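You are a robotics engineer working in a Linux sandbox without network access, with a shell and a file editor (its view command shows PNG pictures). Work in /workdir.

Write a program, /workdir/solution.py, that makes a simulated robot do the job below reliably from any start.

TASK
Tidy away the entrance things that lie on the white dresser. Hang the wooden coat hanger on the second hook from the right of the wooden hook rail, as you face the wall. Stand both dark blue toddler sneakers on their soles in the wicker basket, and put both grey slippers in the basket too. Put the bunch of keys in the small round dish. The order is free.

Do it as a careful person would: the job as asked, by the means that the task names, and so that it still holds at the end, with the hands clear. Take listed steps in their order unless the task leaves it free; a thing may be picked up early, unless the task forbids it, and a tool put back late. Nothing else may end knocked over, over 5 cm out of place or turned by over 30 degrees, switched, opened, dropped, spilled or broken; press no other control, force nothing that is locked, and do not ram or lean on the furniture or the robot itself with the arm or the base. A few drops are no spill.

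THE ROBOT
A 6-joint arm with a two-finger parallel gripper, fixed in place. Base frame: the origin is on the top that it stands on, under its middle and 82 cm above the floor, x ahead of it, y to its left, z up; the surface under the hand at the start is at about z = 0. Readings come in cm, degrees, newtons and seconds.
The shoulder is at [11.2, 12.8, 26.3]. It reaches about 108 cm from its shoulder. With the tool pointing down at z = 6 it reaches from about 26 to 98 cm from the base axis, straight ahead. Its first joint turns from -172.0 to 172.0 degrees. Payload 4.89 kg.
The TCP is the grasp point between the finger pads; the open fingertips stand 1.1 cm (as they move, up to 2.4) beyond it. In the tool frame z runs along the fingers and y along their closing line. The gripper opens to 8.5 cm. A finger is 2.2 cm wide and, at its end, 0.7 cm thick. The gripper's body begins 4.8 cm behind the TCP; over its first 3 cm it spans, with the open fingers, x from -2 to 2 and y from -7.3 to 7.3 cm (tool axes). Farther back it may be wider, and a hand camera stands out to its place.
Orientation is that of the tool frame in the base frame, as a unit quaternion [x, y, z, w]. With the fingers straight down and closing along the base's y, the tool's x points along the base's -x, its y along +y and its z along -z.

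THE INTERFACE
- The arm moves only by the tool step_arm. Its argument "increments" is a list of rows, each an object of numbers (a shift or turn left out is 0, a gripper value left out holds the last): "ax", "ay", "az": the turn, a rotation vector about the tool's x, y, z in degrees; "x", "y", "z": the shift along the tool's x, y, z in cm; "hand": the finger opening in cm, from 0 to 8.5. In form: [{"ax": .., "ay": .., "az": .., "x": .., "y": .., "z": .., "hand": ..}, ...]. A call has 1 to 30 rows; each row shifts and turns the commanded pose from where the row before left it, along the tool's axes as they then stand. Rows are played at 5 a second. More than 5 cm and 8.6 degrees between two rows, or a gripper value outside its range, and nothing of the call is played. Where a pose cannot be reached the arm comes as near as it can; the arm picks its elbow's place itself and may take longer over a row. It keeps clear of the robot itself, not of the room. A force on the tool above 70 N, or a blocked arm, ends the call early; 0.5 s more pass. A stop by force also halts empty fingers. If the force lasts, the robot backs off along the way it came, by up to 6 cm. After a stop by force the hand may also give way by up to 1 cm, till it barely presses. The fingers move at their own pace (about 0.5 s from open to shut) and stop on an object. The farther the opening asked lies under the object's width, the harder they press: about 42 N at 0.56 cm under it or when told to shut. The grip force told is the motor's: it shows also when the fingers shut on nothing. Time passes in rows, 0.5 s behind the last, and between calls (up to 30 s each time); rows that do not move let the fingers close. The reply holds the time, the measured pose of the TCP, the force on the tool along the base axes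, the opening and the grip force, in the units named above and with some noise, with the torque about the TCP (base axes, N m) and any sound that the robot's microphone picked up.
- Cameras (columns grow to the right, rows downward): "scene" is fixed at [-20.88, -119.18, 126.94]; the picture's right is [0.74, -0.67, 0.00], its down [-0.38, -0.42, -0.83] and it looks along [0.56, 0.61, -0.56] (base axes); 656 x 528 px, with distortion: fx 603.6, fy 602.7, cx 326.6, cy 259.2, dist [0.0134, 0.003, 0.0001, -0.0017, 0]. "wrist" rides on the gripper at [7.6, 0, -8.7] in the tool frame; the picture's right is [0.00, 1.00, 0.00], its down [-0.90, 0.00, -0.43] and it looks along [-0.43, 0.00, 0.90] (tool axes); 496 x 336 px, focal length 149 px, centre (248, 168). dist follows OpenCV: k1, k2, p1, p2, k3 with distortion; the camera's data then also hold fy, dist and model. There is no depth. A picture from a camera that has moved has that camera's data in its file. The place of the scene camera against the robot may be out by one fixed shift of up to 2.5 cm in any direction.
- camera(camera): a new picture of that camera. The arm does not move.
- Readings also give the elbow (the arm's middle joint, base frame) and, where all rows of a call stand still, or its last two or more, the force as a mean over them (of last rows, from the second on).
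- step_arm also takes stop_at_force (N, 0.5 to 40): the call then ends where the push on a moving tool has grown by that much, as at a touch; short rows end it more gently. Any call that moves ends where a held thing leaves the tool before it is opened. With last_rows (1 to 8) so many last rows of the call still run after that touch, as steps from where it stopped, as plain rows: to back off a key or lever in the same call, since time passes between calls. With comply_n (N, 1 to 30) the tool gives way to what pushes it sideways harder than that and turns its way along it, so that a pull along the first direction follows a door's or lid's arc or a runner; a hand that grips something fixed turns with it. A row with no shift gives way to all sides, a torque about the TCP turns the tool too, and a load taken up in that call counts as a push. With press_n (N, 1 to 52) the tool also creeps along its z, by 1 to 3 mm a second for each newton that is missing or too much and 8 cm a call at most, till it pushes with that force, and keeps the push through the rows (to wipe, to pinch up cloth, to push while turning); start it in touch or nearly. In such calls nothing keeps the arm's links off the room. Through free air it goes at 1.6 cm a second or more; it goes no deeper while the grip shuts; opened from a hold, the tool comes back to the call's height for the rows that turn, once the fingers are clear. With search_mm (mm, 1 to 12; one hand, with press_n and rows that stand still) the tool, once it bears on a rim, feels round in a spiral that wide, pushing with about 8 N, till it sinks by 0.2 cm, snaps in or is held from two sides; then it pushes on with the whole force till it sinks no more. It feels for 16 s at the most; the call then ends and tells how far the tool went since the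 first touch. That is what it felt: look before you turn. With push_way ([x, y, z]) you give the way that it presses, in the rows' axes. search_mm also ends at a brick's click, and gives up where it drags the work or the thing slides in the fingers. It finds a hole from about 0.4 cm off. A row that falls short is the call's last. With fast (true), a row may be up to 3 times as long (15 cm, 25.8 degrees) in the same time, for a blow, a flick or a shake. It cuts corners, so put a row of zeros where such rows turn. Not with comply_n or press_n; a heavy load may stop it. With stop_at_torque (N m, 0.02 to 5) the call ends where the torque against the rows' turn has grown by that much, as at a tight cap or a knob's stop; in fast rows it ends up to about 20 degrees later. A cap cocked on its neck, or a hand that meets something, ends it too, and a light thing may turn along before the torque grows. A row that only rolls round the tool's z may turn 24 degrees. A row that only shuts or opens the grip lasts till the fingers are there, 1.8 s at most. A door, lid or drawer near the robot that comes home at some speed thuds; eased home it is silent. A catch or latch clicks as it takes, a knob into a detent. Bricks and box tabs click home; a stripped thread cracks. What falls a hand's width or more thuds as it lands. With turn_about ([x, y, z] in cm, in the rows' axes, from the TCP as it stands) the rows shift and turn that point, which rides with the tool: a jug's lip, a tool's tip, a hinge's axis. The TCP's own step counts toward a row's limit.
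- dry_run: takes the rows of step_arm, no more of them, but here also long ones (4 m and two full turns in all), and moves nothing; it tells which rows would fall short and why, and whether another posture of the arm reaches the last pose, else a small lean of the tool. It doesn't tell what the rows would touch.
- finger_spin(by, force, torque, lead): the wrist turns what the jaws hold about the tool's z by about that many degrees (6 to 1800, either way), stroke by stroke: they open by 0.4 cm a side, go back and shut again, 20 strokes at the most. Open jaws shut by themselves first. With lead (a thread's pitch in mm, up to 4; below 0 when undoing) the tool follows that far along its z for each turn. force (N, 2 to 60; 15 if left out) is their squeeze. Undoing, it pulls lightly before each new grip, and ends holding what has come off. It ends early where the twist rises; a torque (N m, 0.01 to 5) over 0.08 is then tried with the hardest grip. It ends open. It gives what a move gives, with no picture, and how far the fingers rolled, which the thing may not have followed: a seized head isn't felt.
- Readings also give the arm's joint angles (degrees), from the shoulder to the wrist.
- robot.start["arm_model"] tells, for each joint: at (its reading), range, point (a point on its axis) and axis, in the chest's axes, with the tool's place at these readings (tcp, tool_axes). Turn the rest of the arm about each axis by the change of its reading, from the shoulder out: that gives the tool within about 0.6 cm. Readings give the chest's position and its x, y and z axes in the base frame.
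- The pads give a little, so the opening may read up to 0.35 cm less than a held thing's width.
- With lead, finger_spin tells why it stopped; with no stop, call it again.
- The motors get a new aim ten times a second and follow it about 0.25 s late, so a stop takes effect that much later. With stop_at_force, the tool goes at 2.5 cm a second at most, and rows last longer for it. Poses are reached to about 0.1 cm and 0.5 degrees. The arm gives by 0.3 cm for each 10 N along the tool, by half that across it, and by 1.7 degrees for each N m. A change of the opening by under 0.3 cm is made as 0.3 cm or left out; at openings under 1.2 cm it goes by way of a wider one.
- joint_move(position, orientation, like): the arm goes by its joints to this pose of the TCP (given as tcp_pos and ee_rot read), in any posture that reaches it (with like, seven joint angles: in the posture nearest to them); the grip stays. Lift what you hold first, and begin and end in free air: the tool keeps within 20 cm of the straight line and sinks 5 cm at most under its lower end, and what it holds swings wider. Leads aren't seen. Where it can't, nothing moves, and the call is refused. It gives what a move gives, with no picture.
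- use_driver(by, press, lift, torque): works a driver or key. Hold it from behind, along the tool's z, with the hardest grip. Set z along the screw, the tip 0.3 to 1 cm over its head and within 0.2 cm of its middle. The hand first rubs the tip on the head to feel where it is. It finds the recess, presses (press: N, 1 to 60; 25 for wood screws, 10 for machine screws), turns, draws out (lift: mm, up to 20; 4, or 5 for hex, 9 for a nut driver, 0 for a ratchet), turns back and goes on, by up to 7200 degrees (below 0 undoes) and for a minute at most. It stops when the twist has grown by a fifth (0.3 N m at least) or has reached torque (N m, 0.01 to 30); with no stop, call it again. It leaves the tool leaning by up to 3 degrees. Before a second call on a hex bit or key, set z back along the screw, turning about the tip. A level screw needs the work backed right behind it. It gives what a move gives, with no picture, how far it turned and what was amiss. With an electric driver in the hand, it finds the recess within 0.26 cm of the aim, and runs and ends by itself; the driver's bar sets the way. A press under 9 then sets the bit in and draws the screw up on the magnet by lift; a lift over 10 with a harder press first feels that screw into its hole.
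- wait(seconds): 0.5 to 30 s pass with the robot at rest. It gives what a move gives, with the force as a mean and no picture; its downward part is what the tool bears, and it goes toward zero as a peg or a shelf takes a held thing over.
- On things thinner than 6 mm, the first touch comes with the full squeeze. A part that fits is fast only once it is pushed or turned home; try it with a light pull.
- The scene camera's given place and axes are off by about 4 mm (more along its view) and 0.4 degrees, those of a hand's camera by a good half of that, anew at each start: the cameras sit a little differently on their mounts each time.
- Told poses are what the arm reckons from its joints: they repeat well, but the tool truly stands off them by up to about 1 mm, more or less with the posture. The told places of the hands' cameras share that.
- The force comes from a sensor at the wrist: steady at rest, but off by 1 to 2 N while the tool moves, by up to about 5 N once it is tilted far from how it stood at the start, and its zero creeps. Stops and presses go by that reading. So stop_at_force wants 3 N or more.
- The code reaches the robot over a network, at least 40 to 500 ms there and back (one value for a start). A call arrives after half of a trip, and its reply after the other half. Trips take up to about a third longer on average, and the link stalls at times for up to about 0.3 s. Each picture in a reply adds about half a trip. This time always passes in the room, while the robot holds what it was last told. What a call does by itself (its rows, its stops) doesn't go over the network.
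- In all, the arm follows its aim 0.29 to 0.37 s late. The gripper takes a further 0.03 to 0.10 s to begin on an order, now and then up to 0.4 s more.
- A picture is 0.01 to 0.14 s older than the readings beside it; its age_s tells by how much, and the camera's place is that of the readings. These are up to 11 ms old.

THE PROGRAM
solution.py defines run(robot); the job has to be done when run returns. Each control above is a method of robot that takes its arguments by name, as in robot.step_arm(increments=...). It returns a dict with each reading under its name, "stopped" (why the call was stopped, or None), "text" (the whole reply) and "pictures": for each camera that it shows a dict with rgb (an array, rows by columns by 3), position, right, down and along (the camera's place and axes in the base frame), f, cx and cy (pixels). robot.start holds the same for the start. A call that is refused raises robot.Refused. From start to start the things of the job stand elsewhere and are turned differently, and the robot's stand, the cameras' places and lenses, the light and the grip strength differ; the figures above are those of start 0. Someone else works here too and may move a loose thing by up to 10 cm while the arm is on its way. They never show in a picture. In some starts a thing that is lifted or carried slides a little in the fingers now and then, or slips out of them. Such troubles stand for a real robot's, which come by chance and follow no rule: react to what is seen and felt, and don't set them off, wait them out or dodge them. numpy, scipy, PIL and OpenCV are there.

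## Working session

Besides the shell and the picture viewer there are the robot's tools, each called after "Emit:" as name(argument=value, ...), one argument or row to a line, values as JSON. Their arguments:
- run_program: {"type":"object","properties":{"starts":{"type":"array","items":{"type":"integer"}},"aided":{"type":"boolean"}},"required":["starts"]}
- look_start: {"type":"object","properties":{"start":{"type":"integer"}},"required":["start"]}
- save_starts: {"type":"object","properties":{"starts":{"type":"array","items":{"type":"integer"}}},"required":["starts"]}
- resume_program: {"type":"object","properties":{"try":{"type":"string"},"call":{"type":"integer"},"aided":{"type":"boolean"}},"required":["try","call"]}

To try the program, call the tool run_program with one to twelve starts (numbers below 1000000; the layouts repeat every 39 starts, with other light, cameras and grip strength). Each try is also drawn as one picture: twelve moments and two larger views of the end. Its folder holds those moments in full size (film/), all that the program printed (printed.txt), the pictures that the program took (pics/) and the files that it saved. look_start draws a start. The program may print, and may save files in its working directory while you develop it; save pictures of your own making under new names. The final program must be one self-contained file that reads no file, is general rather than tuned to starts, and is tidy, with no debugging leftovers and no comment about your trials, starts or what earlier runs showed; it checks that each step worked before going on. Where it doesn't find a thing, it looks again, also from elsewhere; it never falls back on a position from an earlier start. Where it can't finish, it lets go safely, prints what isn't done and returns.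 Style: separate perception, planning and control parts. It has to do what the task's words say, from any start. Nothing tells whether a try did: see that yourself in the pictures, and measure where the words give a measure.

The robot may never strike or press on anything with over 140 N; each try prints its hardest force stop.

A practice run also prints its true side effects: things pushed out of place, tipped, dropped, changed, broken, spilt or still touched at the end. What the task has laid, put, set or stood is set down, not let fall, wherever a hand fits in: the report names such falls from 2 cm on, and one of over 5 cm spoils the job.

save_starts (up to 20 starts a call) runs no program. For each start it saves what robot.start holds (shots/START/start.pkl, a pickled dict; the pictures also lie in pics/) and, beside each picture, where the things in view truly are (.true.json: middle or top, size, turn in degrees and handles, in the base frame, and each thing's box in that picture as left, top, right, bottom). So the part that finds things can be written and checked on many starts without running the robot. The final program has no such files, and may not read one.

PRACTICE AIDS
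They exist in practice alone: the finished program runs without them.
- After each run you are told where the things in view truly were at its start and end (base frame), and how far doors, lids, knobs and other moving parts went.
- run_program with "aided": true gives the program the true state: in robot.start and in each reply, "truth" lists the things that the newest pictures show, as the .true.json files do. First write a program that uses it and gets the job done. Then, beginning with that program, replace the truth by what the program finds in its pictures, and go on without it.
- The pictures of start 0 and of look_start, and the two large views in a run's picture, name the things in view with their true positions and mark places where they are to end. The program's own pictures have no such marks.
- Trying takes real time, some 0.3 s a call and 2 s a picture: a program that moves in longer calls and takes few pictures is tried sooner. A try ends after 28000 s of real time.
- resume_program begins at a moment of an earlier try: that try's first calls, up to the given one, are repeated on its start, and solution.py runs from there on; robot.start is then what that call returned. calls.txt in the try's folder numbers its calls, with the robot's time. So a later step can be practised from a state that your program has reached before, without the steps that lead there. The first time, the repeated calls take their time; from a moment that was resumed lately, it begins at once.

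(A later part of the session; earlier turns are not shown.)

```bash
cd /workdir/dev; wc -l src/*.py; cat src/00_head.py src/10_geometry.py src/20_things.py
```

```text
   18 src/00_head.py
  206 src/10_geometry.py
  189 src/20_things.py
  438 src/30_perception.py
  147 src/35_scene.py
  452 src/40_planning.py
  113 src/50_control.py
  456 src/60_job.py
 2019 total
"""Tidy the entrance things on the dresser.

The hanger goes on the second hook from the right, the sneakers and slippers
into the basket, the keys into the dish.  The file has these parts: geometry,
the shapes of the things, perception, planning, control, and the job itself.
Lengths are in cm, angles in degrees, places in the robot's base frame.
"""
import itertools
from contextlib import suppress
from dataclasses import dataclass, field, replace
from functools import partial

import cv2
import numpy as np
from scipy import ndimage
from scipy.spatial.distance import cdist
from scipy.spatial.transform import Rotation


# =============================================================================
# Geometry
# =============================================================================

UP = np.array([0.0, 0.0, 1.0])


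def sin(angle):
    return np.sin(np.radians(angle))


def cos(angle):
    return np.cos(np.radians(angle))


def rot_x(angle):
    c, s = cos(angle), sin(angle)
    return np.array([[1, 0, 0], [0, c, -s], [0, s, c]])


def rot_y(angle):
    c, s = cos(angle), sin(angle)
    return np.array([[c, 0, s], [0, 1, 0], [-s, 0, c]])


def rot_z(angle):
    c, s = cos(angle), sin(angle)
    return np.array([[c, -s, 0], [s, c, 0], [0, 0, 1]])


def heading(angle):
    return np.array([cos(angle), sin(angle), 0.0])


def bearing(vector):
    return float(np.degrees(np.arctan2(vector[1], vector[0])))


def wrap(angle):
    return (angle + 180.0) % 360.0 - 180.0


def unit(vector):
    vector = np.asarray(vector, float)
    return vector / (np.linalg.norm(vector, axis=-1, keepdims=True) + 1e-12)


def apart(a, b):
    """The level distance between two points."""
    return float(np.hypot(a[0] - b[0], a[1] - b[1]))


class Pose:
    """A frame: its origin p and its axes, the columns of R."""

    def __init__(self, p=(0, 0, 0), R=None):
        self.p = np.array(p, float)
        self.R = np.eye(3) if R is None else np.array(R, float)

    @staticmethod
    def flat(x, y, yaw, z=0.0):
        return Pose((x, y, z), rot_z(yaw))

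    @property
    def yaw(self):
        return bearing(self.R[:, 0])

    @property
    def tilt(self):
        """How far its z leans from the vertical."""
        return float(np.degrees(np.arccos(np.clip(self.R[2, 2], -1, 1))))

    def __matmul__(self, other):
        return Pose(self.p + self.R @ other.p, self.R @ other.R)

    def inverse(self):
        return Pose(-self.R.T @ self.p, self.R.T)

    def world(self, points):
        return np.asarray(points, float) @ self.R.T + self.p

    def local(self, points):
        return (np.asarray(points, float) - self.p) @ self.R

    def moved(self, shift):
        return Pose(self.p + shift, self.R)

    def back(self, distance):
        """The frame drawn back along its own z."""
        return self.moved(-distance * self.R[:, 2])

    def turn_to(self, other):
        """The rotation vector, in this frame's axes, that leads to the other's."""
        return Rotation.from_matrix(self.R.T @ other.R).as_rotvec(degrees=True)

    def gap(self, other):
        """Distance and angle to another frame."""
        return (float(np.linalg.norm(other.p - self.p)),
                float(np.linalg.norm(self.turn_to(other))))

    def toward(self, other, share):
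        turn = Rotation.from_rotvec(share * self.turn_to(other), degrees=True)
        return Pose(self.p + share * (other.p - self.p), self.R @ turn.as_matrix())

    def line_to(self, other, count=5):
        return [self.toward(other, share) for share in np.linspace(0, 1, count)]


@dataclass
class Box:
    """A box that spans low..high in a frame."""
    frame: Pose
    low: tuple
    high: tuple

    def distance(self, points):
        local = self.frame.local(points)
        out = np.maximum(np.subtract(self.low, local), local - self.high)
        return np.linalg.norm(np.maximum(out, 0), axis=-1) + np.minimum(out.max(-1), 0)

    def floor(self, cell):
        """A table of points over its bottom face."""
        xs, ys = (np.arange(self.low[axis], self.high[axis], cell) for axis in (0, 1))
        return self.frame.world(np.stack(np.meshgrid(xs, ys, self.low[2]), -1)[:, :, 0])


# ---- The arm and the hand ---------------------------------------------------

SHOULDER = np.array([6.0, 0.0, 26.3])     # on the first joint's axis
UPPER_ARM, FOREARM, SIDE_OFFSET, WRIST_LINK, TOOL_LENGTH = 42.5, 39.2, 13.4, 10.0, 24.2
JOINT_RANGE = np.array([[-168, 168], [-45, 108], [11, 160],
                        [-62, 270], [9, 166], [-173.5, 173.5]], float)
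TOOL_DOWN = np.diag([-1.0, 1.0, -1.0])
LENS = np.array([7.6, 0.0, -8.7])         # the wrist camera in the tool frame
FULL_OPENING = 8.5
FINGER_HALF_WIDTH = 1.1


def link_frames(q):
    """Frames of upper arm, forearm, wrist and tool at the joint angles q."""
    swing = rot_z(q[0])
    upper = Pose(SHOULDER, swing @ rot_y(q[1]))
    fore = upper @ Pose((0, 0, UPPER_ARM), rot_y(q[2]))
    wrist = fore @ Pose((0, SIDE_OFFSET, FOREARM), rot_y(-q[3]))
    tool = wrist @ Pose((WRIST_LINK, 0, 0), rot_x(90 - q[4]) @ TOOL_DOWN @ rot_z(q[5]))
    return upper, fore, wrist, tool.back(-TOOL_LENGTH)


def tool_at(q):
    return link_frames(q)[3]


def joints_for(tool, slack=0.0):
    """The joint angles for a tool pose, elbow up, or None where there are none."""
    centre = tool.back(TOOL_LENGTH).p - SHOULDER
    radius = np.hypot(centre[0], centre[1])
    if radius < SIDE_OFFSET + 2:
        return None
    q1 = wrap(bearing(centre) - np.degrees(np.arcsin(SIDE_OFFSET / radius)))
    swing = rot_z(q1)
    along = swing.T @ tool.R[:, 2]
    q5 = np.degrees(np.arccos(np.clip(along[1], -1, 1)))
    pitch = bearing((-along[2], -along[0]))
    x, _, z = swing.T @ centre - WRIST_LINK * rot_y(pitch)[:, 0]
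    bend = (x * x + z * z - UPPER_ARM ** 2 - FOREARM ** 2) / (2 * UPPER_ARM * FOREARM)
    if abs(bend) > 1:
        return None
    q3 = np.degrees(np.arccos(bend))
    q2 = bearing((z, x)) - bearing((UPPER_ARM + FOREARM * bend, FOREARM * sin(q3)))
    q4 = (q2 + q3 - pitch + 76) % 360 - 76
    roll = (swing @ rot_y(pitch) @ rot_x(90 - q5) @ TOOL_DOWN).T @ tool.R
    q = np.array([q1, q2, q3, q4, q5, bearing(roll[:, 0])])
    inside = (q >= JOINT_RANGE[:, 0] - slack) & (q <= JOINT_RANGE[:, 1] + slack)
    return q if inside.all() else None


def joints_along(poses, slack=0.0):
    """The joint angles for poses that follow each other, or None if the arm cannot follow."""
    path = []
    for pose in poses:
        q = joints_for(pose, slack)
        if q is None or (path and np.abs(q - path[-1]).max() > 60):
            return None
        path.append(q)
    return path


def wrist_gap(q):
    """The room that is left as the wrist folds; it depends on how the hand is rolled."""
    return 0.8 * (146 + 22 * sin(q[5] - 55) ** 2 - q[4])


def fingertip(opening):
    """How far the fingertips stand beyond the TCP; they swing forward as they shut."""
    return np.sqrt(5.715 ** 2 - (opening / 2 - 0.65) ** 2) - 3.34


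def tool_axes(yaw, pitch=0.0, lean=0.0):
    """Axes of a tool that points down with its camera toward yaw.

    Pitch swings the fingers toward the camera's side, which lifts the camera;
    lean swings them to the left of it.
    """
    return rot_z(yaw) @ rot_x(lean) @ rot_y(-pitch) @ np.diag([1.0, -1.0, -1.0])



# =============================================================================
# The things: each in its own frame, with the origin under its middle
# =============================================================================

@dataclass
class Solid:
    """A convex piece of a thing.  With facing, a patch seen from that side only."""
    colour: str
    corners: np.ndarray
    facing: tuple = None
    weight: float = 1.0
    outlined: bool = True                    # whether its edge stands out


@dataclass
class Wire:
    """A thin piece of a thing."""
    colour: str
    points: np.ndarray
    radius: float
    weight: float = 1.0
    outlined = True
    facing = None


@dataclass(eq=False)
class Kind:
    """A kind of thing: its pieces for perception and its bulk for planning."""
    name: str
    pieces: list                             # later ones cover earlier ones
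    balls: np.ndarray = None                 # rows of x, y, z, radius
    rests: tuple = (Pose(),)                 # the ways in which it can lie
    cell: float = 0.8                        # how finely it has to be searched for
    period: float = 360.0                    # the turn after which it looks the same
    convincing: float = 0.45                 # the score from which on a sighting counts
    soft_width: float = 0.0                  # a grip narrower than this squashes it

    @property
    def corners(self):
        return np.vstack([piece.corners for piece in self.pieces
                          if isinstance(piece, Solid) and piece.outlined])

    def squashed(self, axis, opening):
        """Its shape between fingers that close along an axis of its own frame."""
        if opening >= self.soft_width:
            return self
        middle = self.corners.mean(0)
        squash = (1 - opening / self.soft_width) * np.outer(axis, axis)
        return replace(self, pieces=[
            replace(piece, corners=piece.corners - (piece.corners - middle) @ squash)
            for piece in self.pieces])


def ball_row(start, end, radius, count):
    return np.c_[np.linspace(start, end, count), np.full(count, radius)]


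def mirrored(*points):
    """The points and their images on the other side of y = 0."""
    return np.vstack([points, np.multiply(points, (1, -1, 1))])


def block(xs, ys, zs):
    return np.array(list(itertools.product(xs, ys, zs)), float)


def slab(*outline, thickness=1.4):
    return np.array([[x, y, z] for z in (0, thickness) for x, y in outline], float)


def arc(centre, radius, start=0, end=360, count=25):
    return np.array([np.add(centre, radius * heading(a)) for a in np.linspace(start, end, count)])


def rounded(half_x, half_y, radius, z):
    """The outline of a level rectangle with round corners."""
    return np.vstack([arc((x * (half_x - radius), y * (half_y - radius), z), radius, a, a + 90, 5)
                      for x, y, a in ((1, 1, 0), (-1, 1, 90), (-1, -1, 180), (1, -1, 270))])


def shoe_rests(half_width, height):
    """A shoe on its sole, on either side, and upside down."""
    on_side = [Pose((0, 0, half_width), rot_x(96 * way) @ rot_z(5 * way)) @ Pose((0, 0, -height / 2))
               for way in (1, -1)]
    return Pose(), *on_side, Pose((0, 0, height - 1), rot_x(180) @ rot_y(-15))


SNEAKER = Kind("sneaker", [
    Solid("navy", mirrored((-7.2, 0.5, 0.4), (-6.3, 1.9, 0), (-4.8, 2.1, 0), (-0.5, 2.1, 0),
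                           (-7.2, 0.7, 2.9), (-6.0, 1.7, 2.8), (-4.0, 2.0, 3.0), (-0.7, 2.1, 3.4),
                           (-6.6, 0.5, 5.9), (-5.6, 1.3, 5.4), (-2.5, 1.8, 5.4), (-2.3, 0.9, 7.1),
                           (-0.1, 1.3, 5.2))),
    Solid("navy", mirrored((-1.2, 2.0, 0), (1.5, 2.7, 0), (3.2, 3.2, 0), (5.3, 2.9, 0.2),
                           (6.5, 2.0, 0.2), (7.3, 0.8, 0.4), (7.2, 0.8, 2.1), (6.5, 1.5, 2.5),
                           (4.5, 2.3, 2.5), (2.8, 2.8, 2.2), (4.6, 0.9, 3.3), (2.0, 1.2, 3.8),
                           (-0.8, 2.0, 3.5), (-1.2, 1.1, 5.7))),
    Solid("any", mirrored((-6.6, 0.5, 5.9), (-5.6, 1.3, 5.4), (-2.6, 1.5, 5.4), (-2.3, 0.9, 7.1),
                          (-0.8, 0.9, 5.7)), facing=(0, 0, 1), weight=0)],
    np.vstack([ball_row((-5.2, 0, 2.2), (-1.5, 0, 2.2), 2.2, 3),
               ball_row((-5.0, 0, 4.1), (-1.5, 0, 5.0), 2.0, 3),
               [[1.0, 0, 2.7, 2.7], [3.2, 1.3, 1.9, 1.9], [3.2, -1.3, 1.9, 1.9], [5.6, 0, 1.8, 1.8]]]),
    shoe_rests(2.6, 7.2))

SLIPPER = Kind("slipper", [
    Solid("grey", mirrored((-7.5, 0.7, 0.4), (-6.7, 1.6, 0), (-5.3, 2.1, 0), (-1.1, 1.9, 0),
                           (-7.0, 0.6, 3.4), (-6.5, 1.6, 3.2), (-4.5, 2.1, 3.0), (-1.5, 1.9, 3.5),
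                           (-0.3, 0.7, 4.3))),
    Solid("grey", mirrored((-1.0, 1.8, 0), (1.7, 2.6, 0), (3.8, 2.8, 0), (5.8, 2.4, 0.3),
                           (7.1, 1.6, 0.4), (7.7, 0.5, 0.4), (7.4, 0.6, 1.7), (6.4, 1.7, 2.1),
                           (3.9, 2.5, 2.1), (3.6, 0.8, 2.9), (-0.9, 1.8, 3.6), (-0.3, 0.8, 4.4))),
    Solid("dark", mirrored((-6.6, 0.6, 3.3), (-6.2, 1.2, 3.2), (-4.4, 1.6, 2.9), (-2.0, 1.45, 3.1),
                           (-1.0, 0.9, 4.1), (-0.1, 0.3, 4.4)), facing=(0, 0, 1), weight=2),
    Solid("dark", mirrored((-7.4, 0.6, 0), (-6.7, 1.6, 0), (1.7, 2.5, 0), (3.8, 2.7, 0),
                           (5.8, 2.3, 0), (7.5, 0.6, 0.2)), facing=(0, 0, -1))],
    np.vstack([ball_row((-5.6, 0, 2.0), (0.5, 0, 2.3), 2.05, 4),
               [[3.2, 1.2, 1.6, 1.6], [3.2, -1.2, 1.6, 1.6], [6.0, 0, 1.5, 1.5]]]),
    shoe_rests(2.3, 4.4), soft_width=4.3)

KEY_RING, KEY_RING_RADIUS = np.array([-2.2, 0.0, 0.0]), 1.3
KEY_LENGTH, KEY_FAN, KEYS_HEIGHT = 5.7, (-30, 0, 30), 0.7


def key_bunch(heads):
    """Three keys that fan out from a ring: (colour, angle) of each head, the lowest first."""
    blades = [Wire("metal" if angle else "brass",
                   KEY_RING + np.outer((3.0, KEY_LENGTH), heading(angle)) + 0.35 * UP, 0.38)
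              for angle in KEY_FAN]
    heads = [Solid(colour, Pose(KEY_RING, rot_z(angle)).world(
        rounded(1.15, 1.12, 0.4, 0.25 + 0.2 * level) + (1.75, 0, 0)), weight=float(colour != "any"))
        for level, (colour, angle) in enumerate(heads)]
    ring = Wire("metal", arc(KEY_RING + 0.3 * UP, KEY_RING_RADIUS, 80, 280, 9), 0.1, weight=0.4)
    around = Solid("white", arc((0, 0, 0), 6), weight=0.8, outlined=False)
    balls = np.array([[-2.4, 0, 0.4, 1.1], [-0.7, 1.1, 0.4, 1.2], [-0.7, -1.1, 0.4, 1.2],
                      [2.2, 2.5, 0.4, 0.7], [2.2, -2.5, 0.4, 0.7], [2.9, 0, 0.4, 0.7]])
    return Kind("keys", [around, ring, *blades, *heads], balls, cell=0.4, convincing=0.38)


KEYS = key_bunch([("blue", -30), ("any", 0), ("dark", 30)])
KEYS_OVERTURNED = key_bunch([("dark", -30), ("any", 0), ("blue", 30)])

DISH_RADIUS, DISH_HEIGHT = 5.5, 2.4
DISH_FLOOR_RADIUS, DISH_FLOOR = 3.0, 0.8
DISH = Kind("dish", [
    Solid("smooth", arc((0, 0, DISH_HEIGHT), DISH_RADIUS - 0.5), weight=0.4, outlined=False),
    Wire("line", arc((0, 0, DISH_HEIGHT), DISH_RADIUS, count=37), 0.4)],
    np.vstack([np.c_[arc((0, 0, 1.9), DISH_RADIUS - 0.5, count=31), np.full(31, 0.6)],
               [0, 0, -3, 4]]), cell=0.5, period=1.0)

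HANGER_LOOP, HANGER_LOOP_RADIUS = np.array([0.0, 8.7, 0.7]), 2.7      # its wire hook
HANGER_SLOPE, HANGER_THICKNESS = 31.5, 1.4
HANGER_OVERTURNED = Pose((0, 0, HANGER_THICKNESS), rot_y(180))
HANGER_ARM = slab((2.6, 2.6), (4.6, 1.5), (17.9, -7.3), (16.6, -9.7), (2.6, -1.85))
HANGER = Kind("hanger", [
    Wire("line", np.vstack([[0, 3.2, 0.7], [0, 5.0, 0.7],
                             arc(HANGER_LOOP, HANGER_LOOP_RADIUS, -55, 195, 12)]), 0.25),
    Wire("wood", np.array([[-16.1, -11.05, 0.7], [16.1, -11.05, 0.7]]), 0.48, weight=0.6),
    Solid("wood", HANGER_ARM), Solid("wood", HANGER_ARM * (-1, 1, 1)),
    Solid("wood", slab((0, 3.1), (3, 2.4), (3, -1.85), (-3, -1.85), (-3, 2.4)))],
    np.vstack([ball_row((-16.8, -8.3, 0.7), (-2, 0.8, 0.7), 1.5, 7),
               ball_row((16.8, -8.3, 0.7), (2, 0.8, 0.7), 1.5, 7),
               ball_row((-15.5, -11.1, 0.7), (15.5, -11.1, 0.7), 0.7, 11),
               np.c_[arc(HANGER_LOOP, HANGER_LOOP_RADIUS, -45, 180, 6), np.full(6, 0.4)]]),
    (Pose(), HANGER_OVERTURNED), convincing=0.35)

BASKET_FLOOR, BASKET_HEIGHT, BASKET_FLARE = 0.8, 13.0, 5.0
BASKET_INSIDE = np.array([15.1, 9.6])        # half the size of its floor
BASKET_OUTSIDE = np.array([18.0, 12.0])      # half the size over its rim
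BASKET = Kind("basket", [Solid("wicker", np.vstack([
    rounded(*BASKET_OUTSIDE - 1.8, 2.5, 0), rounded(*BASKET_OUTSIDE, 3.5, BASKET_HEIGHT - 0.6)]))],
    ball_row((-7, 0, 6), (7, 0, 6), 11, 3), cell=1.5, period=180.0, convincing=0.55)

CLUTTER_HEIGHT = 8.0                         # nothing else on the dresser is higher

# The rail's frame lies on the wall, under the rail's middle at the height of the
# dresser's top: x runs to the right and y into the wall.
HOOK_PLACES = 13.93 * np.arange(-2, 3)
HOOK_PRONG = np.array([[0, -8.45, 69.85], [0, -5.7, 66.7], [0, -4.7, 66.05], [0, -3.95, 65.85],
                       [0, -2.1, 66.2]])
HOOK_BELOW = np.array([[0, -6.05, 63.7], [0, -6.0, 62.5], [0, -5.2, 61.5], [0, -4.2, 61.3],
                       [0, -3.4, 61.65], [0, -2.1, 62.7]])
RAIL = Kind("rail", [
    Solid("wood", block((-34.3, 34.3), (-2.2, -0.5), (60.3, 69.75))),
    *[Solid("black", block((x - 0.8, x + 0.8), (-2.2,), (62.15, 66.7))) for x in HOOK_PLACES],
    *[Wire("black", wire + (x, 0, 0), 0.38) for x in HOOK_PLACES
      for wire in (HOOK_PRONG, HOOK_BELOW)]],
    ball_row((-30, -3, 65), (30, -3, 65), 5, 9), convincing=0.38)
RAIL_FROM_BASKET = Pose((-6.9, 19.9, 0))     # where to begin looking for it
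```

```bash
cd /workdir/dev; cat src/30_perception.py
```

```text
# =============================================================================
# Perception: fitting the shapes of the things to pictures of the wrist camera
# =============================================================================

def ramp(value, zero, one):
    return np.clip((value - zero) / (one - zero), 0, 1)


@dataclass
class Pixels:
    """What is known of each pixel of a picture."""
    light: np.ndarray            # 1 is as light as the dresser's top nearby
    red: np.ndarray              # the logs of red and of blue over green
    blue: np.ndarray

    def neutral(self, width, glow=0.0):
        """How colourless it is, leaving out a warm glow such as wicker casts."""
        warmth = np.clip((self.red - self.blue) / 2, 0, glow)
        return ramp(np.hypot(self.red - warmth, self.blue + warmth), 2 * width, width)

    def contrast(self):
        light = np.log(cv2.GaussianBlur(self.light, (0, 0), 0.6))
        return cv2.morphologyEx(light, cv2.MORPH_GRADIENT, np.ones((3, 3), np.uint8))

    def lines(self):
        """The depth of thin dark lines, and the steepness of steps."""
        light = np.log(self.light)
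        filled = cv2.morphologyEx(light, cv2.MORPH_CLOSE, np.ones((5, 5), np.uint8))
        steep = np.hypot(cv2.Sobel(filled, -1, 1, 0), cv2.Sobel(filled, -1, 0, 1)) / 8
        return cv2.GaussianBlur(filled - light + steep, (0, 0), 0.5)


COLOURS = {                      # how well a pixel suits each colour, from 0 to 1
    "any": lambda p: np.ones_like(p.light),
    "white": lambda p: ramp(p.light, 0.5, 0.85) * p.neutral(0.07),
    "smooth": lambda p: ramp(p.light, 0.5, 0.8) * p.neutral(0.07) * ramp(p.contrast(), 0.14, 0.05),
    "grey": lambda p: ramp(p.light, 0.3, 0.45) * ramp(p.light, 1.0, 0.78) * p.neutral(0.07, 0.05),
    "dark": lambda p: ramp(p.light, 0.55, 0.3) * p.neutral(0.13),
    "black": lambda p: ramp(p.light, 0.5, 0.25) * ramp(p.red, 0.28, 0.12),
    "clutter": lambda p: np.maximum(ramp(p.light, 0.4, 0.28), 1 - p.neutral(0.12))
    * (1 - COLOURS["wicker"](p)) * (1 - COLOURS["wood"](p)),
    "metal": lambda p: ramp(p.light, 0.95, 0.55),
    "line": lambda p: 1 - 0.02 / np.maximum(p.lines() + 0.005, 0.02),
    "navy": lambda p: (ramp(p.light, 0.72, 0.45) * ramp(p.blue, -0.05, 0.08)
                       * ramp(p.red, -0.25, -0.1)),
    "blue": lambda p: ramp(p.blue - p.red, 0.05, 0.3) * ramp(p.blue, 0, 0.1),
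    "brass": lambda p: ramp(p.red - p.blue, 0.05, 0.3),
    "wicker": lambda p: (ramp(p.blue, -0.1, -0.27) * ramp(p.red, 0.03, 0.13)
                         * ramp(p.red + p.blue, 0.25, 0.05)),
    "wood": lambda p: (ramp(p.red, 0.07, 0.2) * ramp(p.red, 0.9, 0.65) * ramp(p.blue, 0.02, -0.07)
                       * ramp(p.red + p.blue, -0.15, -0.03)),
}


class View:
    """A picture with its camera, freed of colour cast, and what the robot hides in it."""

    def __init__(self, picture, robot_balls):
        self.frame = Pose(picture["position"],
                          np.c_[picture["right"], picture["down"], picture["along"]])
        self.focal = float(picture["f"])
        self.centre = np.array([picture["cx"], picture["cy"]], float) - 0.5
        rgb = np.asarray(picture["rgb"], np.float32) + 8
        self.free = self._free_pixels(rgb.shape[:2], robot_balls)
        self.pixels = self._balanced(rgb)
        self._maps = {}

    def _free_pixels(self, shape, robot_balls):
        free = np.ones(shape, np.uint8)
        corners = unit(np.vstack([block((-1, 1), (-1, 1), (-1, 1)), np.eye(3), -np.eye(3)]))
        for *middle, radius in robot_balls:
            local = self.frame.local(middle + 1.15 * radius * corners)
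            if local[:, 2].min() > 0.3:
                pixels = self.project(self.frame.world(local)).clip(-5000, 5000)
                cv2.fillConvexPoly(free, cv2.convexHull(pixels.astype(np.int32)), 0)
        return cv2.erode(free, np.ones((3, 3), np.uint8)).astype(np.float32)

    def _balanced(self, rgb):
        light = rgb.mean(2)
        soft = cv2.GaussianBlur(rgb, (0, 0), 0.7)
        tint = np.log(soft[..., ::2] / soft[..., 1:2])
        bright = (self.free > 0) & (light > np.median(light[self.free > 0])) & (light < 250)
        cast = np.zeros(2, np.float32)
        for reach in (0.16, 0.1, 0.06, 0.04):
            near = bright & (np.abs(tint - cast).max(2) < reach)
            if near.sum() > 200:
                cast = np.median(tint[near], axis=0)
        plain = np.where(np.abs(tint - cast).max(2) < 0.08, soft.mean(2), 0) * self.free
        white = np.percentile(plain[plain > 0], 75) if plain.any() else light.max()
        nearby = cv2.morphologyEx(cv2.medianBlur(plain.astype(np.float32), 5), cv2.MORPH_CLOSE,
                                  np.ones((61, 61), np.uint8))
        nearby = cv2.GaussianBlur(nearby.clip(0.7 * white, 1.25 * white), (0, 0), 8)
        return Pixels(light / nearby, tint[..., 0] - cast[0], tint[..., 1] - cast[1])

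    def project(self, points):
        local = self.frame.local(points)
        return self.centre + self.focal * local[..., :2] / np.maximum(local[..., 2:], 0.05)

    def depth(self, points):
        return self.frame.local(points)[..., 2]

    def suits(self, colour):
        """Per pixel: how well it suits the colour, its lightness and warmth, and if it counts."""
        if colour not in self._maps:
            p = self.pixels
            layers = COLOURS[colour](p), np.log(p.light), (p.red - p.blue) / 2, self.free
            self._maps[colour] = np.dstack(layers).astype(np.float32)
        return self._maps[colour]

    def sample(self, colour, pixels):
        """The values of suits at a table of pixels, with lightness and warmth as a pair."""
        values = cv2.remap(self.suits(colour), pixels.astype(np.float32), None, cv2.INTER_LINEAR)
        return values[..., 0], values[..., 1:3], values[..., 3]


@dataclass
class Probes:
    """Points of a thing at which a view is asked whether it shows the thing there."""
    colour: str
    points: np.ndarray           # in the thing's frame
    weights: np.ndarray
    outward: np.ndarray = None   # on an outline: the way out of it in the picture,
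    inner: np.ndarray = None     # and how many pixels inward the middle lies
    thin: bool = False


class Outline:
    """The outline of a convex piece in a view."""

    def __init__(self, view, pose, corners):
        pixels = view.project(pose.world(corners)).clip(-3000, 3000)
        order = cv2.convexHull(pixels.astype(np.float32), returnPoints=False).ravel()
        self.corners, self.pixels = corners[order], pixels[order]
        self.sides = np.roll(self.pixels, -1, 0) - self.pixels
        self.outward = unit(self.sides[:, ::-1] * (1, -1))

    def inset(self, pixels):
        """How far inside it each pixel lies."""
        return ((self.pixels - pixels[:, None]) * self.outward).sum(2).min(1)

    def spread(self):
        """Points evenly along it, with the way out at each."""
        marks = np.r_[0, np.cumsum(np.linalg.norm(self.sides, axis=1) + 1e-9)]
        count = int(np.clip(marks[-1] / 3, 12, 70))
        at = np.interp((np.arange(count) + 0.5) / count * marks[-1], marks, range(len(marks)))
        index, share = at.astype(int), (at % 1)[:, None]
        points = (1 - share) * self.corners[index] + share * np.roll(self.corners, -1, 0)[index]
        return points, self.outward[index]


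def wire_probes(view, pose, wire):
    marks = np.r_[0, np.cumsum(np.linalg.norm(np.diff(wire.points, axis=0), axis=1))]
    count = int(np.clip(marks[-1] / 0.7, 4, 24))
    at = (np.arange(count) + 0.5) / count * marks[-1]
    points, ahead = (np.column_stack([np.interp(s, marks, axis) for axis in wire.points.T])
                     for s in (at, at + 0.05))
    eye = pose.local(view.frame.p)
    side = unit(np.cross(ahead - points, eye - points)) * wire.radius
    rims = np.vstack([points + side, points - side])
    across = view.project(pose.world(rims)) - view.project(pose.world(np.vstack([points] * 2)))
    return Probes(wire.colour, rims, np.full(2 * count, wire.weight * marks[-1] / count),
                  unit(across), np.linalg.norm(across, axis=1), thin=True)


def probes_of(kind, view, pose):
    """The probes along a thing's visible outlines and over its faces."""
    eye = pose.local(view.frame.p)
    shown = [piece for piece in kind.pieces if piece.facing is None
             or unit(eye - piece.corners.mean(0)) @ piece.facing > 0.2]
    outlines = [Outline(view, pose, piece.corners) if isinstance(piece, Solid) else None
                for piece in shown]
    found = []
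    for index, (piece, outline) in enumerate(zip(shown, outlines)):
        if outline is None:
            groups = [wire_probes(view, pose, piece)]
        else:
            points, outward = outline.spread()
            length = np.linalg.norm(np.roll(points, 1, 0) - points, axis=1) * piece.weight
            middle = points.mean(0)
            inner = ((view.project(pose.world(points)) - view.project(pose.world(middle)))
                     * outward).sum(1)
            face = middle + (points - middle) * np.resize((0.8, 0.3, 0.6), len(points))[:, None]
            groups = [Probes(piece.colour, points, length * piece.outlined, outward, inner),
                      Probes(piece.colour, face, length)]
        for probes in groups:
            pixels = view.project(pose.world(probes.points))
            for other, cover in enumerate(outlines):
                merges = shown[other].colour == piece.colour and probes.outward is not None
                hides = other > index and shown[other].colour != piece.colour
                if cover is not None and other != index and (merges or hides):
                    ahead = pixels if probes.outward is None else pixels + probes.outward
                    probes.weights[cover.inset(ahead) > 0.3] = 0
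            if probes.weights.any():
                found.append(probes)
    return found


def agreement(kind, views, pose, shifts, turns, slack):
    """How well the views show the thing, for poses near pose, and how much of it they see.

    The poses are given as shifts and turns in the thing's frame; slack (cm) is
    how far from an outline its two sides are compared.
    """
    sums = np.zeros((2, 2, len(shifts)))     # of outlines and faces: score and weight
    most_seen = 0.0
    for view in views:
        total = seen = 0.0
        nearness = min(1.0, 30 / np.linalg.norm(pose.world(kind.balls[:, :3]) - view.frame.p, axis=1).min())
        for probes in probes_of(kind, view, pose):
            points = pose.world(probes.points @ turns.transpose(0, 2, 1) + shifts[:, None])
            pixels, depth = view.project(points), view.depth(pose.world(probes.points))
            weights = probes.weights * (depth > 2) * nearness
            if probes.outward is None:
                score, _, free = view.sample(probes.colour, pixels)
            else:
                reach = np.maximum(slack * view.focal / np.maximum(depth, 2), 1.0)[:, None]
                inward = probes.inner[:, None] if probes.thin else np.minimum(reach, probes.inner[:, None])
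                suits, tone, free = view.sample(probes.colour, pixels - inward * probes.outward)
                beyond, tone_beyond, free_beyond = view.sample(
                    probes.colour, pixels + np.maximum(2 * reach - inward, reach) * probes.outward)
                step = np.linalg.norm(tone - tone_beyond, axis=-1)
                score = 0.5 * (suits - beyond) + 0.6 * suits * step / (step + 0.25)
                free = free * free_beyond
            sums[int(probes.outward is None)] += (score * free) @ weights, free @ weights
            total += weights.sum()
            seen += free.mean(0) @ weights
        most_seen = max(most_seen, seen / (total + 1e-9))
    outline, face = sums[:, 0] / (sums[:, 1] + 3)
    return 0.7 * outline + 0.3 * face, most_seen


@dataclass
class Sighting:
    """Where a thing seems to be, how well the pictures agree, and how much of it they show."""
    kind: Kind
    pose: Pose
    score: float
    seen: float

    @property
    def balls(self):
        return placed(self.kind.balls, self.pose)

    @property
    def floor(self):
        """The height of its lowest point."""
        return float(self.pose.world(self.kind.corners)[:, 2].min())

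    @property
    def middle(self):
        return self.balls[:, :3].mean(0)

    def convincing(self, strictness=1.0):
        return self.score > strictness * self.kind.convincing and self.seen > 0.4

    def overlaps(self, other):
        return ball_gap(self.balls, other.balls) < -1.0


def level_freedom(pose, shift, turn):
    """Shifts and turns, in a thing's frame, that slide it over a level surface."""
    x, y, z = pose.R
    return np.array([[*x * shift, 0, 0, 0], [*y * shift, 0, 0, 0], [0, 0, 0, *z * turn]])


def settling_freedom(pose):
    """How a thing may shift and tip as it is let go."""
    return np.vstack([level_freedom(pose, 0.6, 4), [*pose.R[2] * 0.3, 0, 0, 0],
                      [0, 0, 0, 10, 0, 0], [0, 0, 0, 0, 4, 0]])


def clearest(views, points, count=3):
    """The few views that show the points from nearest and most fully."""
    def worth(view):
        free = view.sample("any", view.project(points)[None])[2] * (view.depth(points) > 2)
        return free.mean() ** 2 / np.linalg.norm(points.mean(0) - view.frame.p) ** 2

    return sorted(views, key=worth, reverse=True)[:count]


def judge(kind, views, pose, slack=0.0):
    """The sighting of a thing at just that pose."""
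    views = clearest(views, pose.world(kind.balls[:, :3]))
    score, seen = agreement(kind, views, pose, np.zeros((1, 3)), np.eye(3)[None], slack)
    return Sighting(kind, pose, float(score[0]), seen)


def refine(kind, views, pose, freedom, rounds=8, caution=0.0):
    """Improve a pose along the rows of freedom (shift and turn), each a typical error.

    With caution, each such error that it departs by has to gain that much score.
    """
    views = clearest(views, pose.world(kind.balls[:, :3]))
    random = np.random.default_rng(0)
    count = 40 * len(freedom)
    spread, departure = np.eye(len(freedom)), np.zeros(len(freedom))
    for _ in range(rounds):
        draws = random.standard_normal((count, len(freedom))) @ spread
        draws[0] = 0
        steps = draws @ freedom
        turns = Rotation.from_rotvec(steps[:, 3:], degrees=True).as_matrix()
        slack = 0.6 * np.linalg.norm(steps[:, :3].std(0))
        scores, _ = agreement(kind, views, pose, steps[:, :3], turns, slack)
        scores -= caution * np.hypot(0.5, departure + draws).sum(1)
        best = draws[np.argsort(-scores)[:count // 8]]
        departure += best.mean(0)
        step = best.mean(0) @ freedom
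        pose = pose @ Pose(step[:3], Rotation.from_rotvec(step[3:], degrees=True).as_matrix())
        spread = np.linalg.cholesky(0.75 * np.cov(best.T) + 0.22 * spread.T @ spread).T
    return judge(kind, views, pose)


def seen_from_above(views, colour, points):
    """The mean of how well the views suit a colour at a table of points."""
    total, count = 0.0, 0.02
    for view in views:
        suits, _, free = view.sample(colour, view.project(points))
        weight = free * np.maximum(unit(view.frame.p - points)[..., 2], 0) ** 4
        weight = weight * (view.depth(points) > 2)
        total, count = total + suits * weight, count + weight
    return (total / count).astype(np.float32)


def footprints(kind, pose, cell):
    """Per colour of a thing: a piece of it, its height, and the mask from above."""
    shapes = [(piece, pose.world(piece.corners if isinstance(piece, Solid) else piece.points))
              for piece in kind.pieces
              if piece.facing is None or (pose.R @ piece.facing)[2] > 0.5]
    half = int(max(np.abs(points[:, :2]).max() for _, points in shapes) / cell) + 4
    masks, looks = {}, {}
    for piece, points in shapes:
        mask = np.zeros((2 * half + 1,) * 2, np.uint8)
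        cells = np.round(16 * (points[:, :2] / cell + half)).astype(np.int32)
        if isinstance(piece, Solid):
            cv2.fillConvexPoly(mask, cv2.convexHull(cells), 1, shift=4)
        else:
            cv2.polylines(mask, [cells], False, 1, shift=4)
        masks = {colour: other & ~mask for colour, other in masks.items()} | {
            piece.colour: masks.get(piece.colour, 0) | mask}
        looks[piece.colour] = piece, points[:, 2].mean()
    return [(*looks[colour], mask) for colour, mask in masks.items() if mask.any()]


def proposals(kind, views, area, rest, cell, count):
    """Rough poses at which a thing, resting in one way, may lie on the floor of an area."""
    grid = area.floor(cell)
    yaws = np.arange(0, kind.period, 12)
    layers, scores = {}, []
    for yaw in yaws:
        score = 0
        for piece, height, mask in footprints(kind, Pose(R=rot_z(yaw)) @ rest, cell):
            if piece.colour not in layers:
                layers[piece.colour] = seen_from_above(views, piece.colour, grid + height * UP)
            ring = ndimage.binary_dilation(mask, iterations=3) & (mask == 0)
            kernel = piece.weight * (mask / mask.sum() - piece.outlined * ring / ring.sum())
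            score = score + cv2.filter2D(layers[piece.colour], -1, kernel.astype(np.float32),
                                         borderType=cv2.BORDER_REPLICATE)
        scores.append(score)
    scores = np.array(scores)
    peaks = np.argwhere((scores == ndimage.maximum_filter(scores, (7, 5, 5), mode="wrap"))
                        & (scores > 0.05))
    peaks = peaks[np.argsort(-scores[tuple(peaks.T)])][:count]
    return [Pose(grid[row, column], area.frame.R @ rot_z(yaws[turn])) @ rest
            for turn, row, column in peaks]


def distinct(sightings, taken=()):
    """The sightings that run neither into a better one nor into what is taken."""
    kept = []
    for sighting in sorted(sightings, key=lambda s: -s.score):
        if not any(sighting.overlaps(other) for other in [*kept, *taken]):
            kept.append(sighting)
    return kept


def search(kind, views, area, rests=(Pose(),), count=8):
    """Sightings of a kind of thing on the floor of an area, the best first."""
    rough = [refine(kind, views, pose, level_freedom(pose, 1.3 * kind.cell, 8), rounds=3)
             for rest in rests for pose in proposals(kind, views, area, rest, kind.cell, count)]
    rough.sort(key=lambda sighting: -sighting.score)
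    return distinct([refine(kind, views, s.pose, level_freedom(s.pose, 0.6 * kind.cell, 4), rounds=5)
                     for s in rough[:count // 2 + len(rests)]])


def around(point, reach, height=0.0):
    """The square area about a point."""
    return Box(Pose((point[0], point[1], 0)), (-reach, -reach, height), (reach, reach, height))


def refine_held(kind, view, tool, hold):
    """The pose of a held thing, which can slide along the pads and pivot between them."""
    axes, grip = hold.R, hold.local((0, 0, 0))           # the tool's, in the thing's frame
    shifts = [[*axis * size, 0, 0, 0] for axis, size in zip(axes, (0.5, 0.15, 0.4))]
    turns = [[*np.cross(grip, np.radians(axis * size)), *axis * size]
             for axis, size in zip(axes, (2.0, 5.0, 1.5))]
    caution = 0.0 if kind is HANGER else 0.03            # the hanger sags, a shoe mostly stays
    return refine(kind, [view], tool @ hold, np.array(shifts + turns), 14, caution)


def find_hanging(views, hook):
    """The hanger if it hangs on the hook, else None."""
    freedom = np.diag([0.6, 0.6, 0.6, 3, 6, 3])
    found = [refine(HANGER, views, hanger_at(hook, overturned, 0, -4.2, 63.7, 0), freedom, rounds=12)
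             for overturned in (False, True)]
    best = max(found, key=lambda sighting: sighting.score)
    x, y, z = hook.local(best.pose.world(HANGER_LOOP))
    return best if best.convincing() and abs(x) < 2 and -7.5 < y and abs(z - 64) < 2 else None


def find_rail(views, wall):
    """The best sighting of the rail on a wall that is roughly known."""
    starts = [wall @ Pose((x, y, 0)) for x in np.arange(-27.5, 28, 5.5) for y in (-5, 0, 5)]
    starts.sort(key=lambda pose: -judge(RAIL, views, pose, slack=3).score)
    return max((refine(RAIL, views, pose, level_freedom(pose, 2.5, 2)) for pose in starts[:3]),
               key=lambda sighting: sighting.score)


def find_clutter(views, area, known):
    """Balls that fill what stands in an area besides the known things."""
    cell, heights = 1.6, np.arange(0.8, CLUTTER_HEIGHT - 1, 1.6)
    grid = area.floor(cell)
    top = np.zeros(grid.shape[:2])
    for below, height in zip([0, *heights], heights):
        points = grid + height * UP
        shown = empty = 0
        for view in views:
            suits, _, free = view.sample("clutter", view.project(points))
            counts = (free > 0.99) & (view.depth(points) > 2)
            shown, empty = shown + counts, empty + counts * (1 - suits)
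        top[(shown >= 2) & (empty < 0.28 * shown) & (top == below)] = height
    top[~ndimage.binary_opening(top > 0, np.ones((2, 2)))] = 0
    balls = np.c_[(grid + top[..., None] * UP)[top > 0], np.full((top > 0).sum(), 0.9)]
    for thing in known:
        spans = np.linalg.norm(balls[:, None, :2] - thing[:, :2], axis=-1) - thing[:, 3]
        balls = balls[spans.min(1) > 2.0]
    return balls
```

```bash
cd /workdir/dev; cat src/35_scene.py
```

```text
# ---- What is known of the room ----------------------------------------------

@dataclass(eq=False)
class Thing:
    """One of the things of the job."""
    kinds: tuple
    sighting: Sighting = None
    done: bool = False
    handled: bool = False                    # it has been let go, and may lie in any way
    attempts: int = 0

    @property
    def name(self):
        return self.kinds[0].name

    @property
    def pose(self):
        return self.sighting.pose

    def expect_at(self, pose):
        self.sighting = replace(self.sighting, pose=pose)


class Scene:
    """Where everything is, kept up to date from views."""

    def __init__(self):
        self.wall = None
        self.basket, self.dish = Thing((BASKET,)), Thing((DISH,))
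        self.hanger, self.keys = Thing((HANGER,)), Thing((KEYS, KEYS_OVERTURNED))
        self.sneakers = [Thing((SNEAKER,)) for _ in range(2)]
        self.slippers = [Thing((SLIPPER,)) for _ in range(2)]
        self.shoes = self.slippers + self.sneakers
        self.loose = [self.hanger, *self.sneakers, *self.slippers, self.dish, self.keys]
        self.clutter = np.zeros((0, 4))
        self.mirages = []                    # sightings that a closer look has refuted
        self.first_views, self.first_sightings = [], []

    @property
    def hook(self):
        return self.wall @ Pose((HOOK_PLACES[-2], 0, 0))

    @property
    def dresser(self):
        return Box(self.wall, (-45, -80, 0), (80, -2, 0))

    @property
    def basket_floor(self):
        return Box(self.basket.pose, (*-BASKET_INSIDE, BASKET_FLOOR), (*BASKET_INSIDE, BASKET_FLOOR))

    def sightings(self, *without):
        return [thing.sighting for thing in self.loose if thing.sighting and thing not in without]

    def in_basket(self, sighting):
        middle = self.basket.pose.local(sighting.middle)
        return bool((np.abs(middle[:2]) < BASKET_INSIDE).all() and middle[2] < BASKET_HEIGHT - 2)

    def is_stowed(self, shoe):
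        return self.in_basket(shoe.sighting) and (shoe in self.slippers or shoe.pose.tilt < 20)

    def take_stock(self, views):
        """From views of the whole dresser, place all that is not known yet."""
        self.follow_basket(views)
        for thing in self.loose:
            if thing.sighting is None:
                thing.sighting = self.best_sighting(thing, views, self.dresser)
        known = [self.basket.sighting, *self.sightings()]
        self.clutter = find_clutter(views, self.dresser, [sighting.balls for sighting in known])
        if not self.first_views:
            self.first_views, self.first_sightings = views, known

    def is_background(self, sighting):
        """Whether the first views show the same there, though nothing of the job lay there."""
        if any(sighting.overlaps(first) for first in self.first_sightings):
            return False
        return judge(sighting.kind, self.first_views, sighting.pose).score > 0.6 * sighting.score

    def is_credible(self, thing, sighting):
        if not thing.handled:
            return sighting.convincing()
        if self.in_basket(sighting):         # nothing in there could be mistaken for it
            return sighting.convincing(0.7)
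        return sighting.convincing(0.9) and not self.is_background(sighting)

    def best_sighting(self, thing, views, area, guess=None):
        """The best credible sighting of a thing in an area, or None."""
        found = []
        if guess:
            found.append(refine(guess.kind, views, guess.pose, level_freedom(guess.pose, 0.6, 3)))
        if thing.handled:
            for kind in thing.kinds:
                found += [s for s in search(kind, views, area, kind.rests) if not self.in_basket(s)]
                if area.distance(self.basket.pose.p) < BASKET_OUTSIDE[0]:
                    found += filter(self.in_basket, search(kind, views, self.basket_floor, kind.rests))
        else:
            found += search(thing.kinds[0], views, area, count=6 if guess else 12)
        taken = self.sightings(thing) + [s for s in self.mirages if s.kind in thing.kinds and not guess]
        return next(iter(distinct([s for s in found if self.is_credible(thing, s)], taken)), None)

    def follow(self, thing, views, reach=16):
        """Find a thing near where it was.  True if it is there."""
        found = self.best_sighting(thing, views, around(thing.pose.p, reach), thing.sighting)
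        if found and thing.handled and thing in self.shoes:
            settled = refine(found.kind, views, found.pose, settling_freedom(found.pose), caution=0.02)
            found = settled if settled.score > found.score + 0.06 else found
        thing.sighting = found or thing.sighting
        return found is not None

    def confirm(self, thing, view):
        """Whether a close view shows a thing in its place, which it also corrects."""
        before = thing.sighting
        now = refine(before.kind, [view], before.pose, level_freedom(before.pose, 0.4, 3))
        shift, turn = before.pose.gap(now.pose)
        there = now.score > 0.7 * now.kind.convincing and shift < 1.2 and turn < 10
        if there:
            thing.sighting = now
        return there

    def confirm_basket(self, view):
        """Whether a view from just above the basket shows it in its place."""
        pose = self.basket.pose
        return refine(BASKET, [view], pose, level_freedom(pose, 0.4, 1), caution=0.03).score > 0.42

    def follow_basket(self, views):
        """Keep up with the basket, and with what is in it, if it has been moved."""
        before = self.basket.pose
        found = [refine(BASKET, views, before, level_freedom(before, 0.7, 1.5))]
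        if not found[0].convincing():
            found += search(BASKET, views, around(before.p, 14), count=4)
        now = max(found, key=lambda sighting: sighting.score * (sighting.seen > 0.6))
        if not now.convincing(0.9) or now.seen < 0.6:
            return
        if abs(wrap(now.pose.yaw - before.yaw)) > 90:
            now.pose = now.pose @ Pose(R=rot_z(180))
        if apart(now.pose.p, before.p) > 2:
            for shoe in self.shoes:
                if shoe.done:
                    shoe.expect_at(now.pose @ before.inverse() @ shoe.pose)
        self.basket.sighting = now

    def keys_are_in_dish(self, views):
        dish = self.dish.pose.p
        return any(s.convincing() and apart(s.pose.p, dish) < DISH_FLOOR_RADIUS
                   for kind in self.keys.kinds
                   for s in search(kind, views, around(dish, 4, DISH_FLOOR + 0.2), count=4))
```

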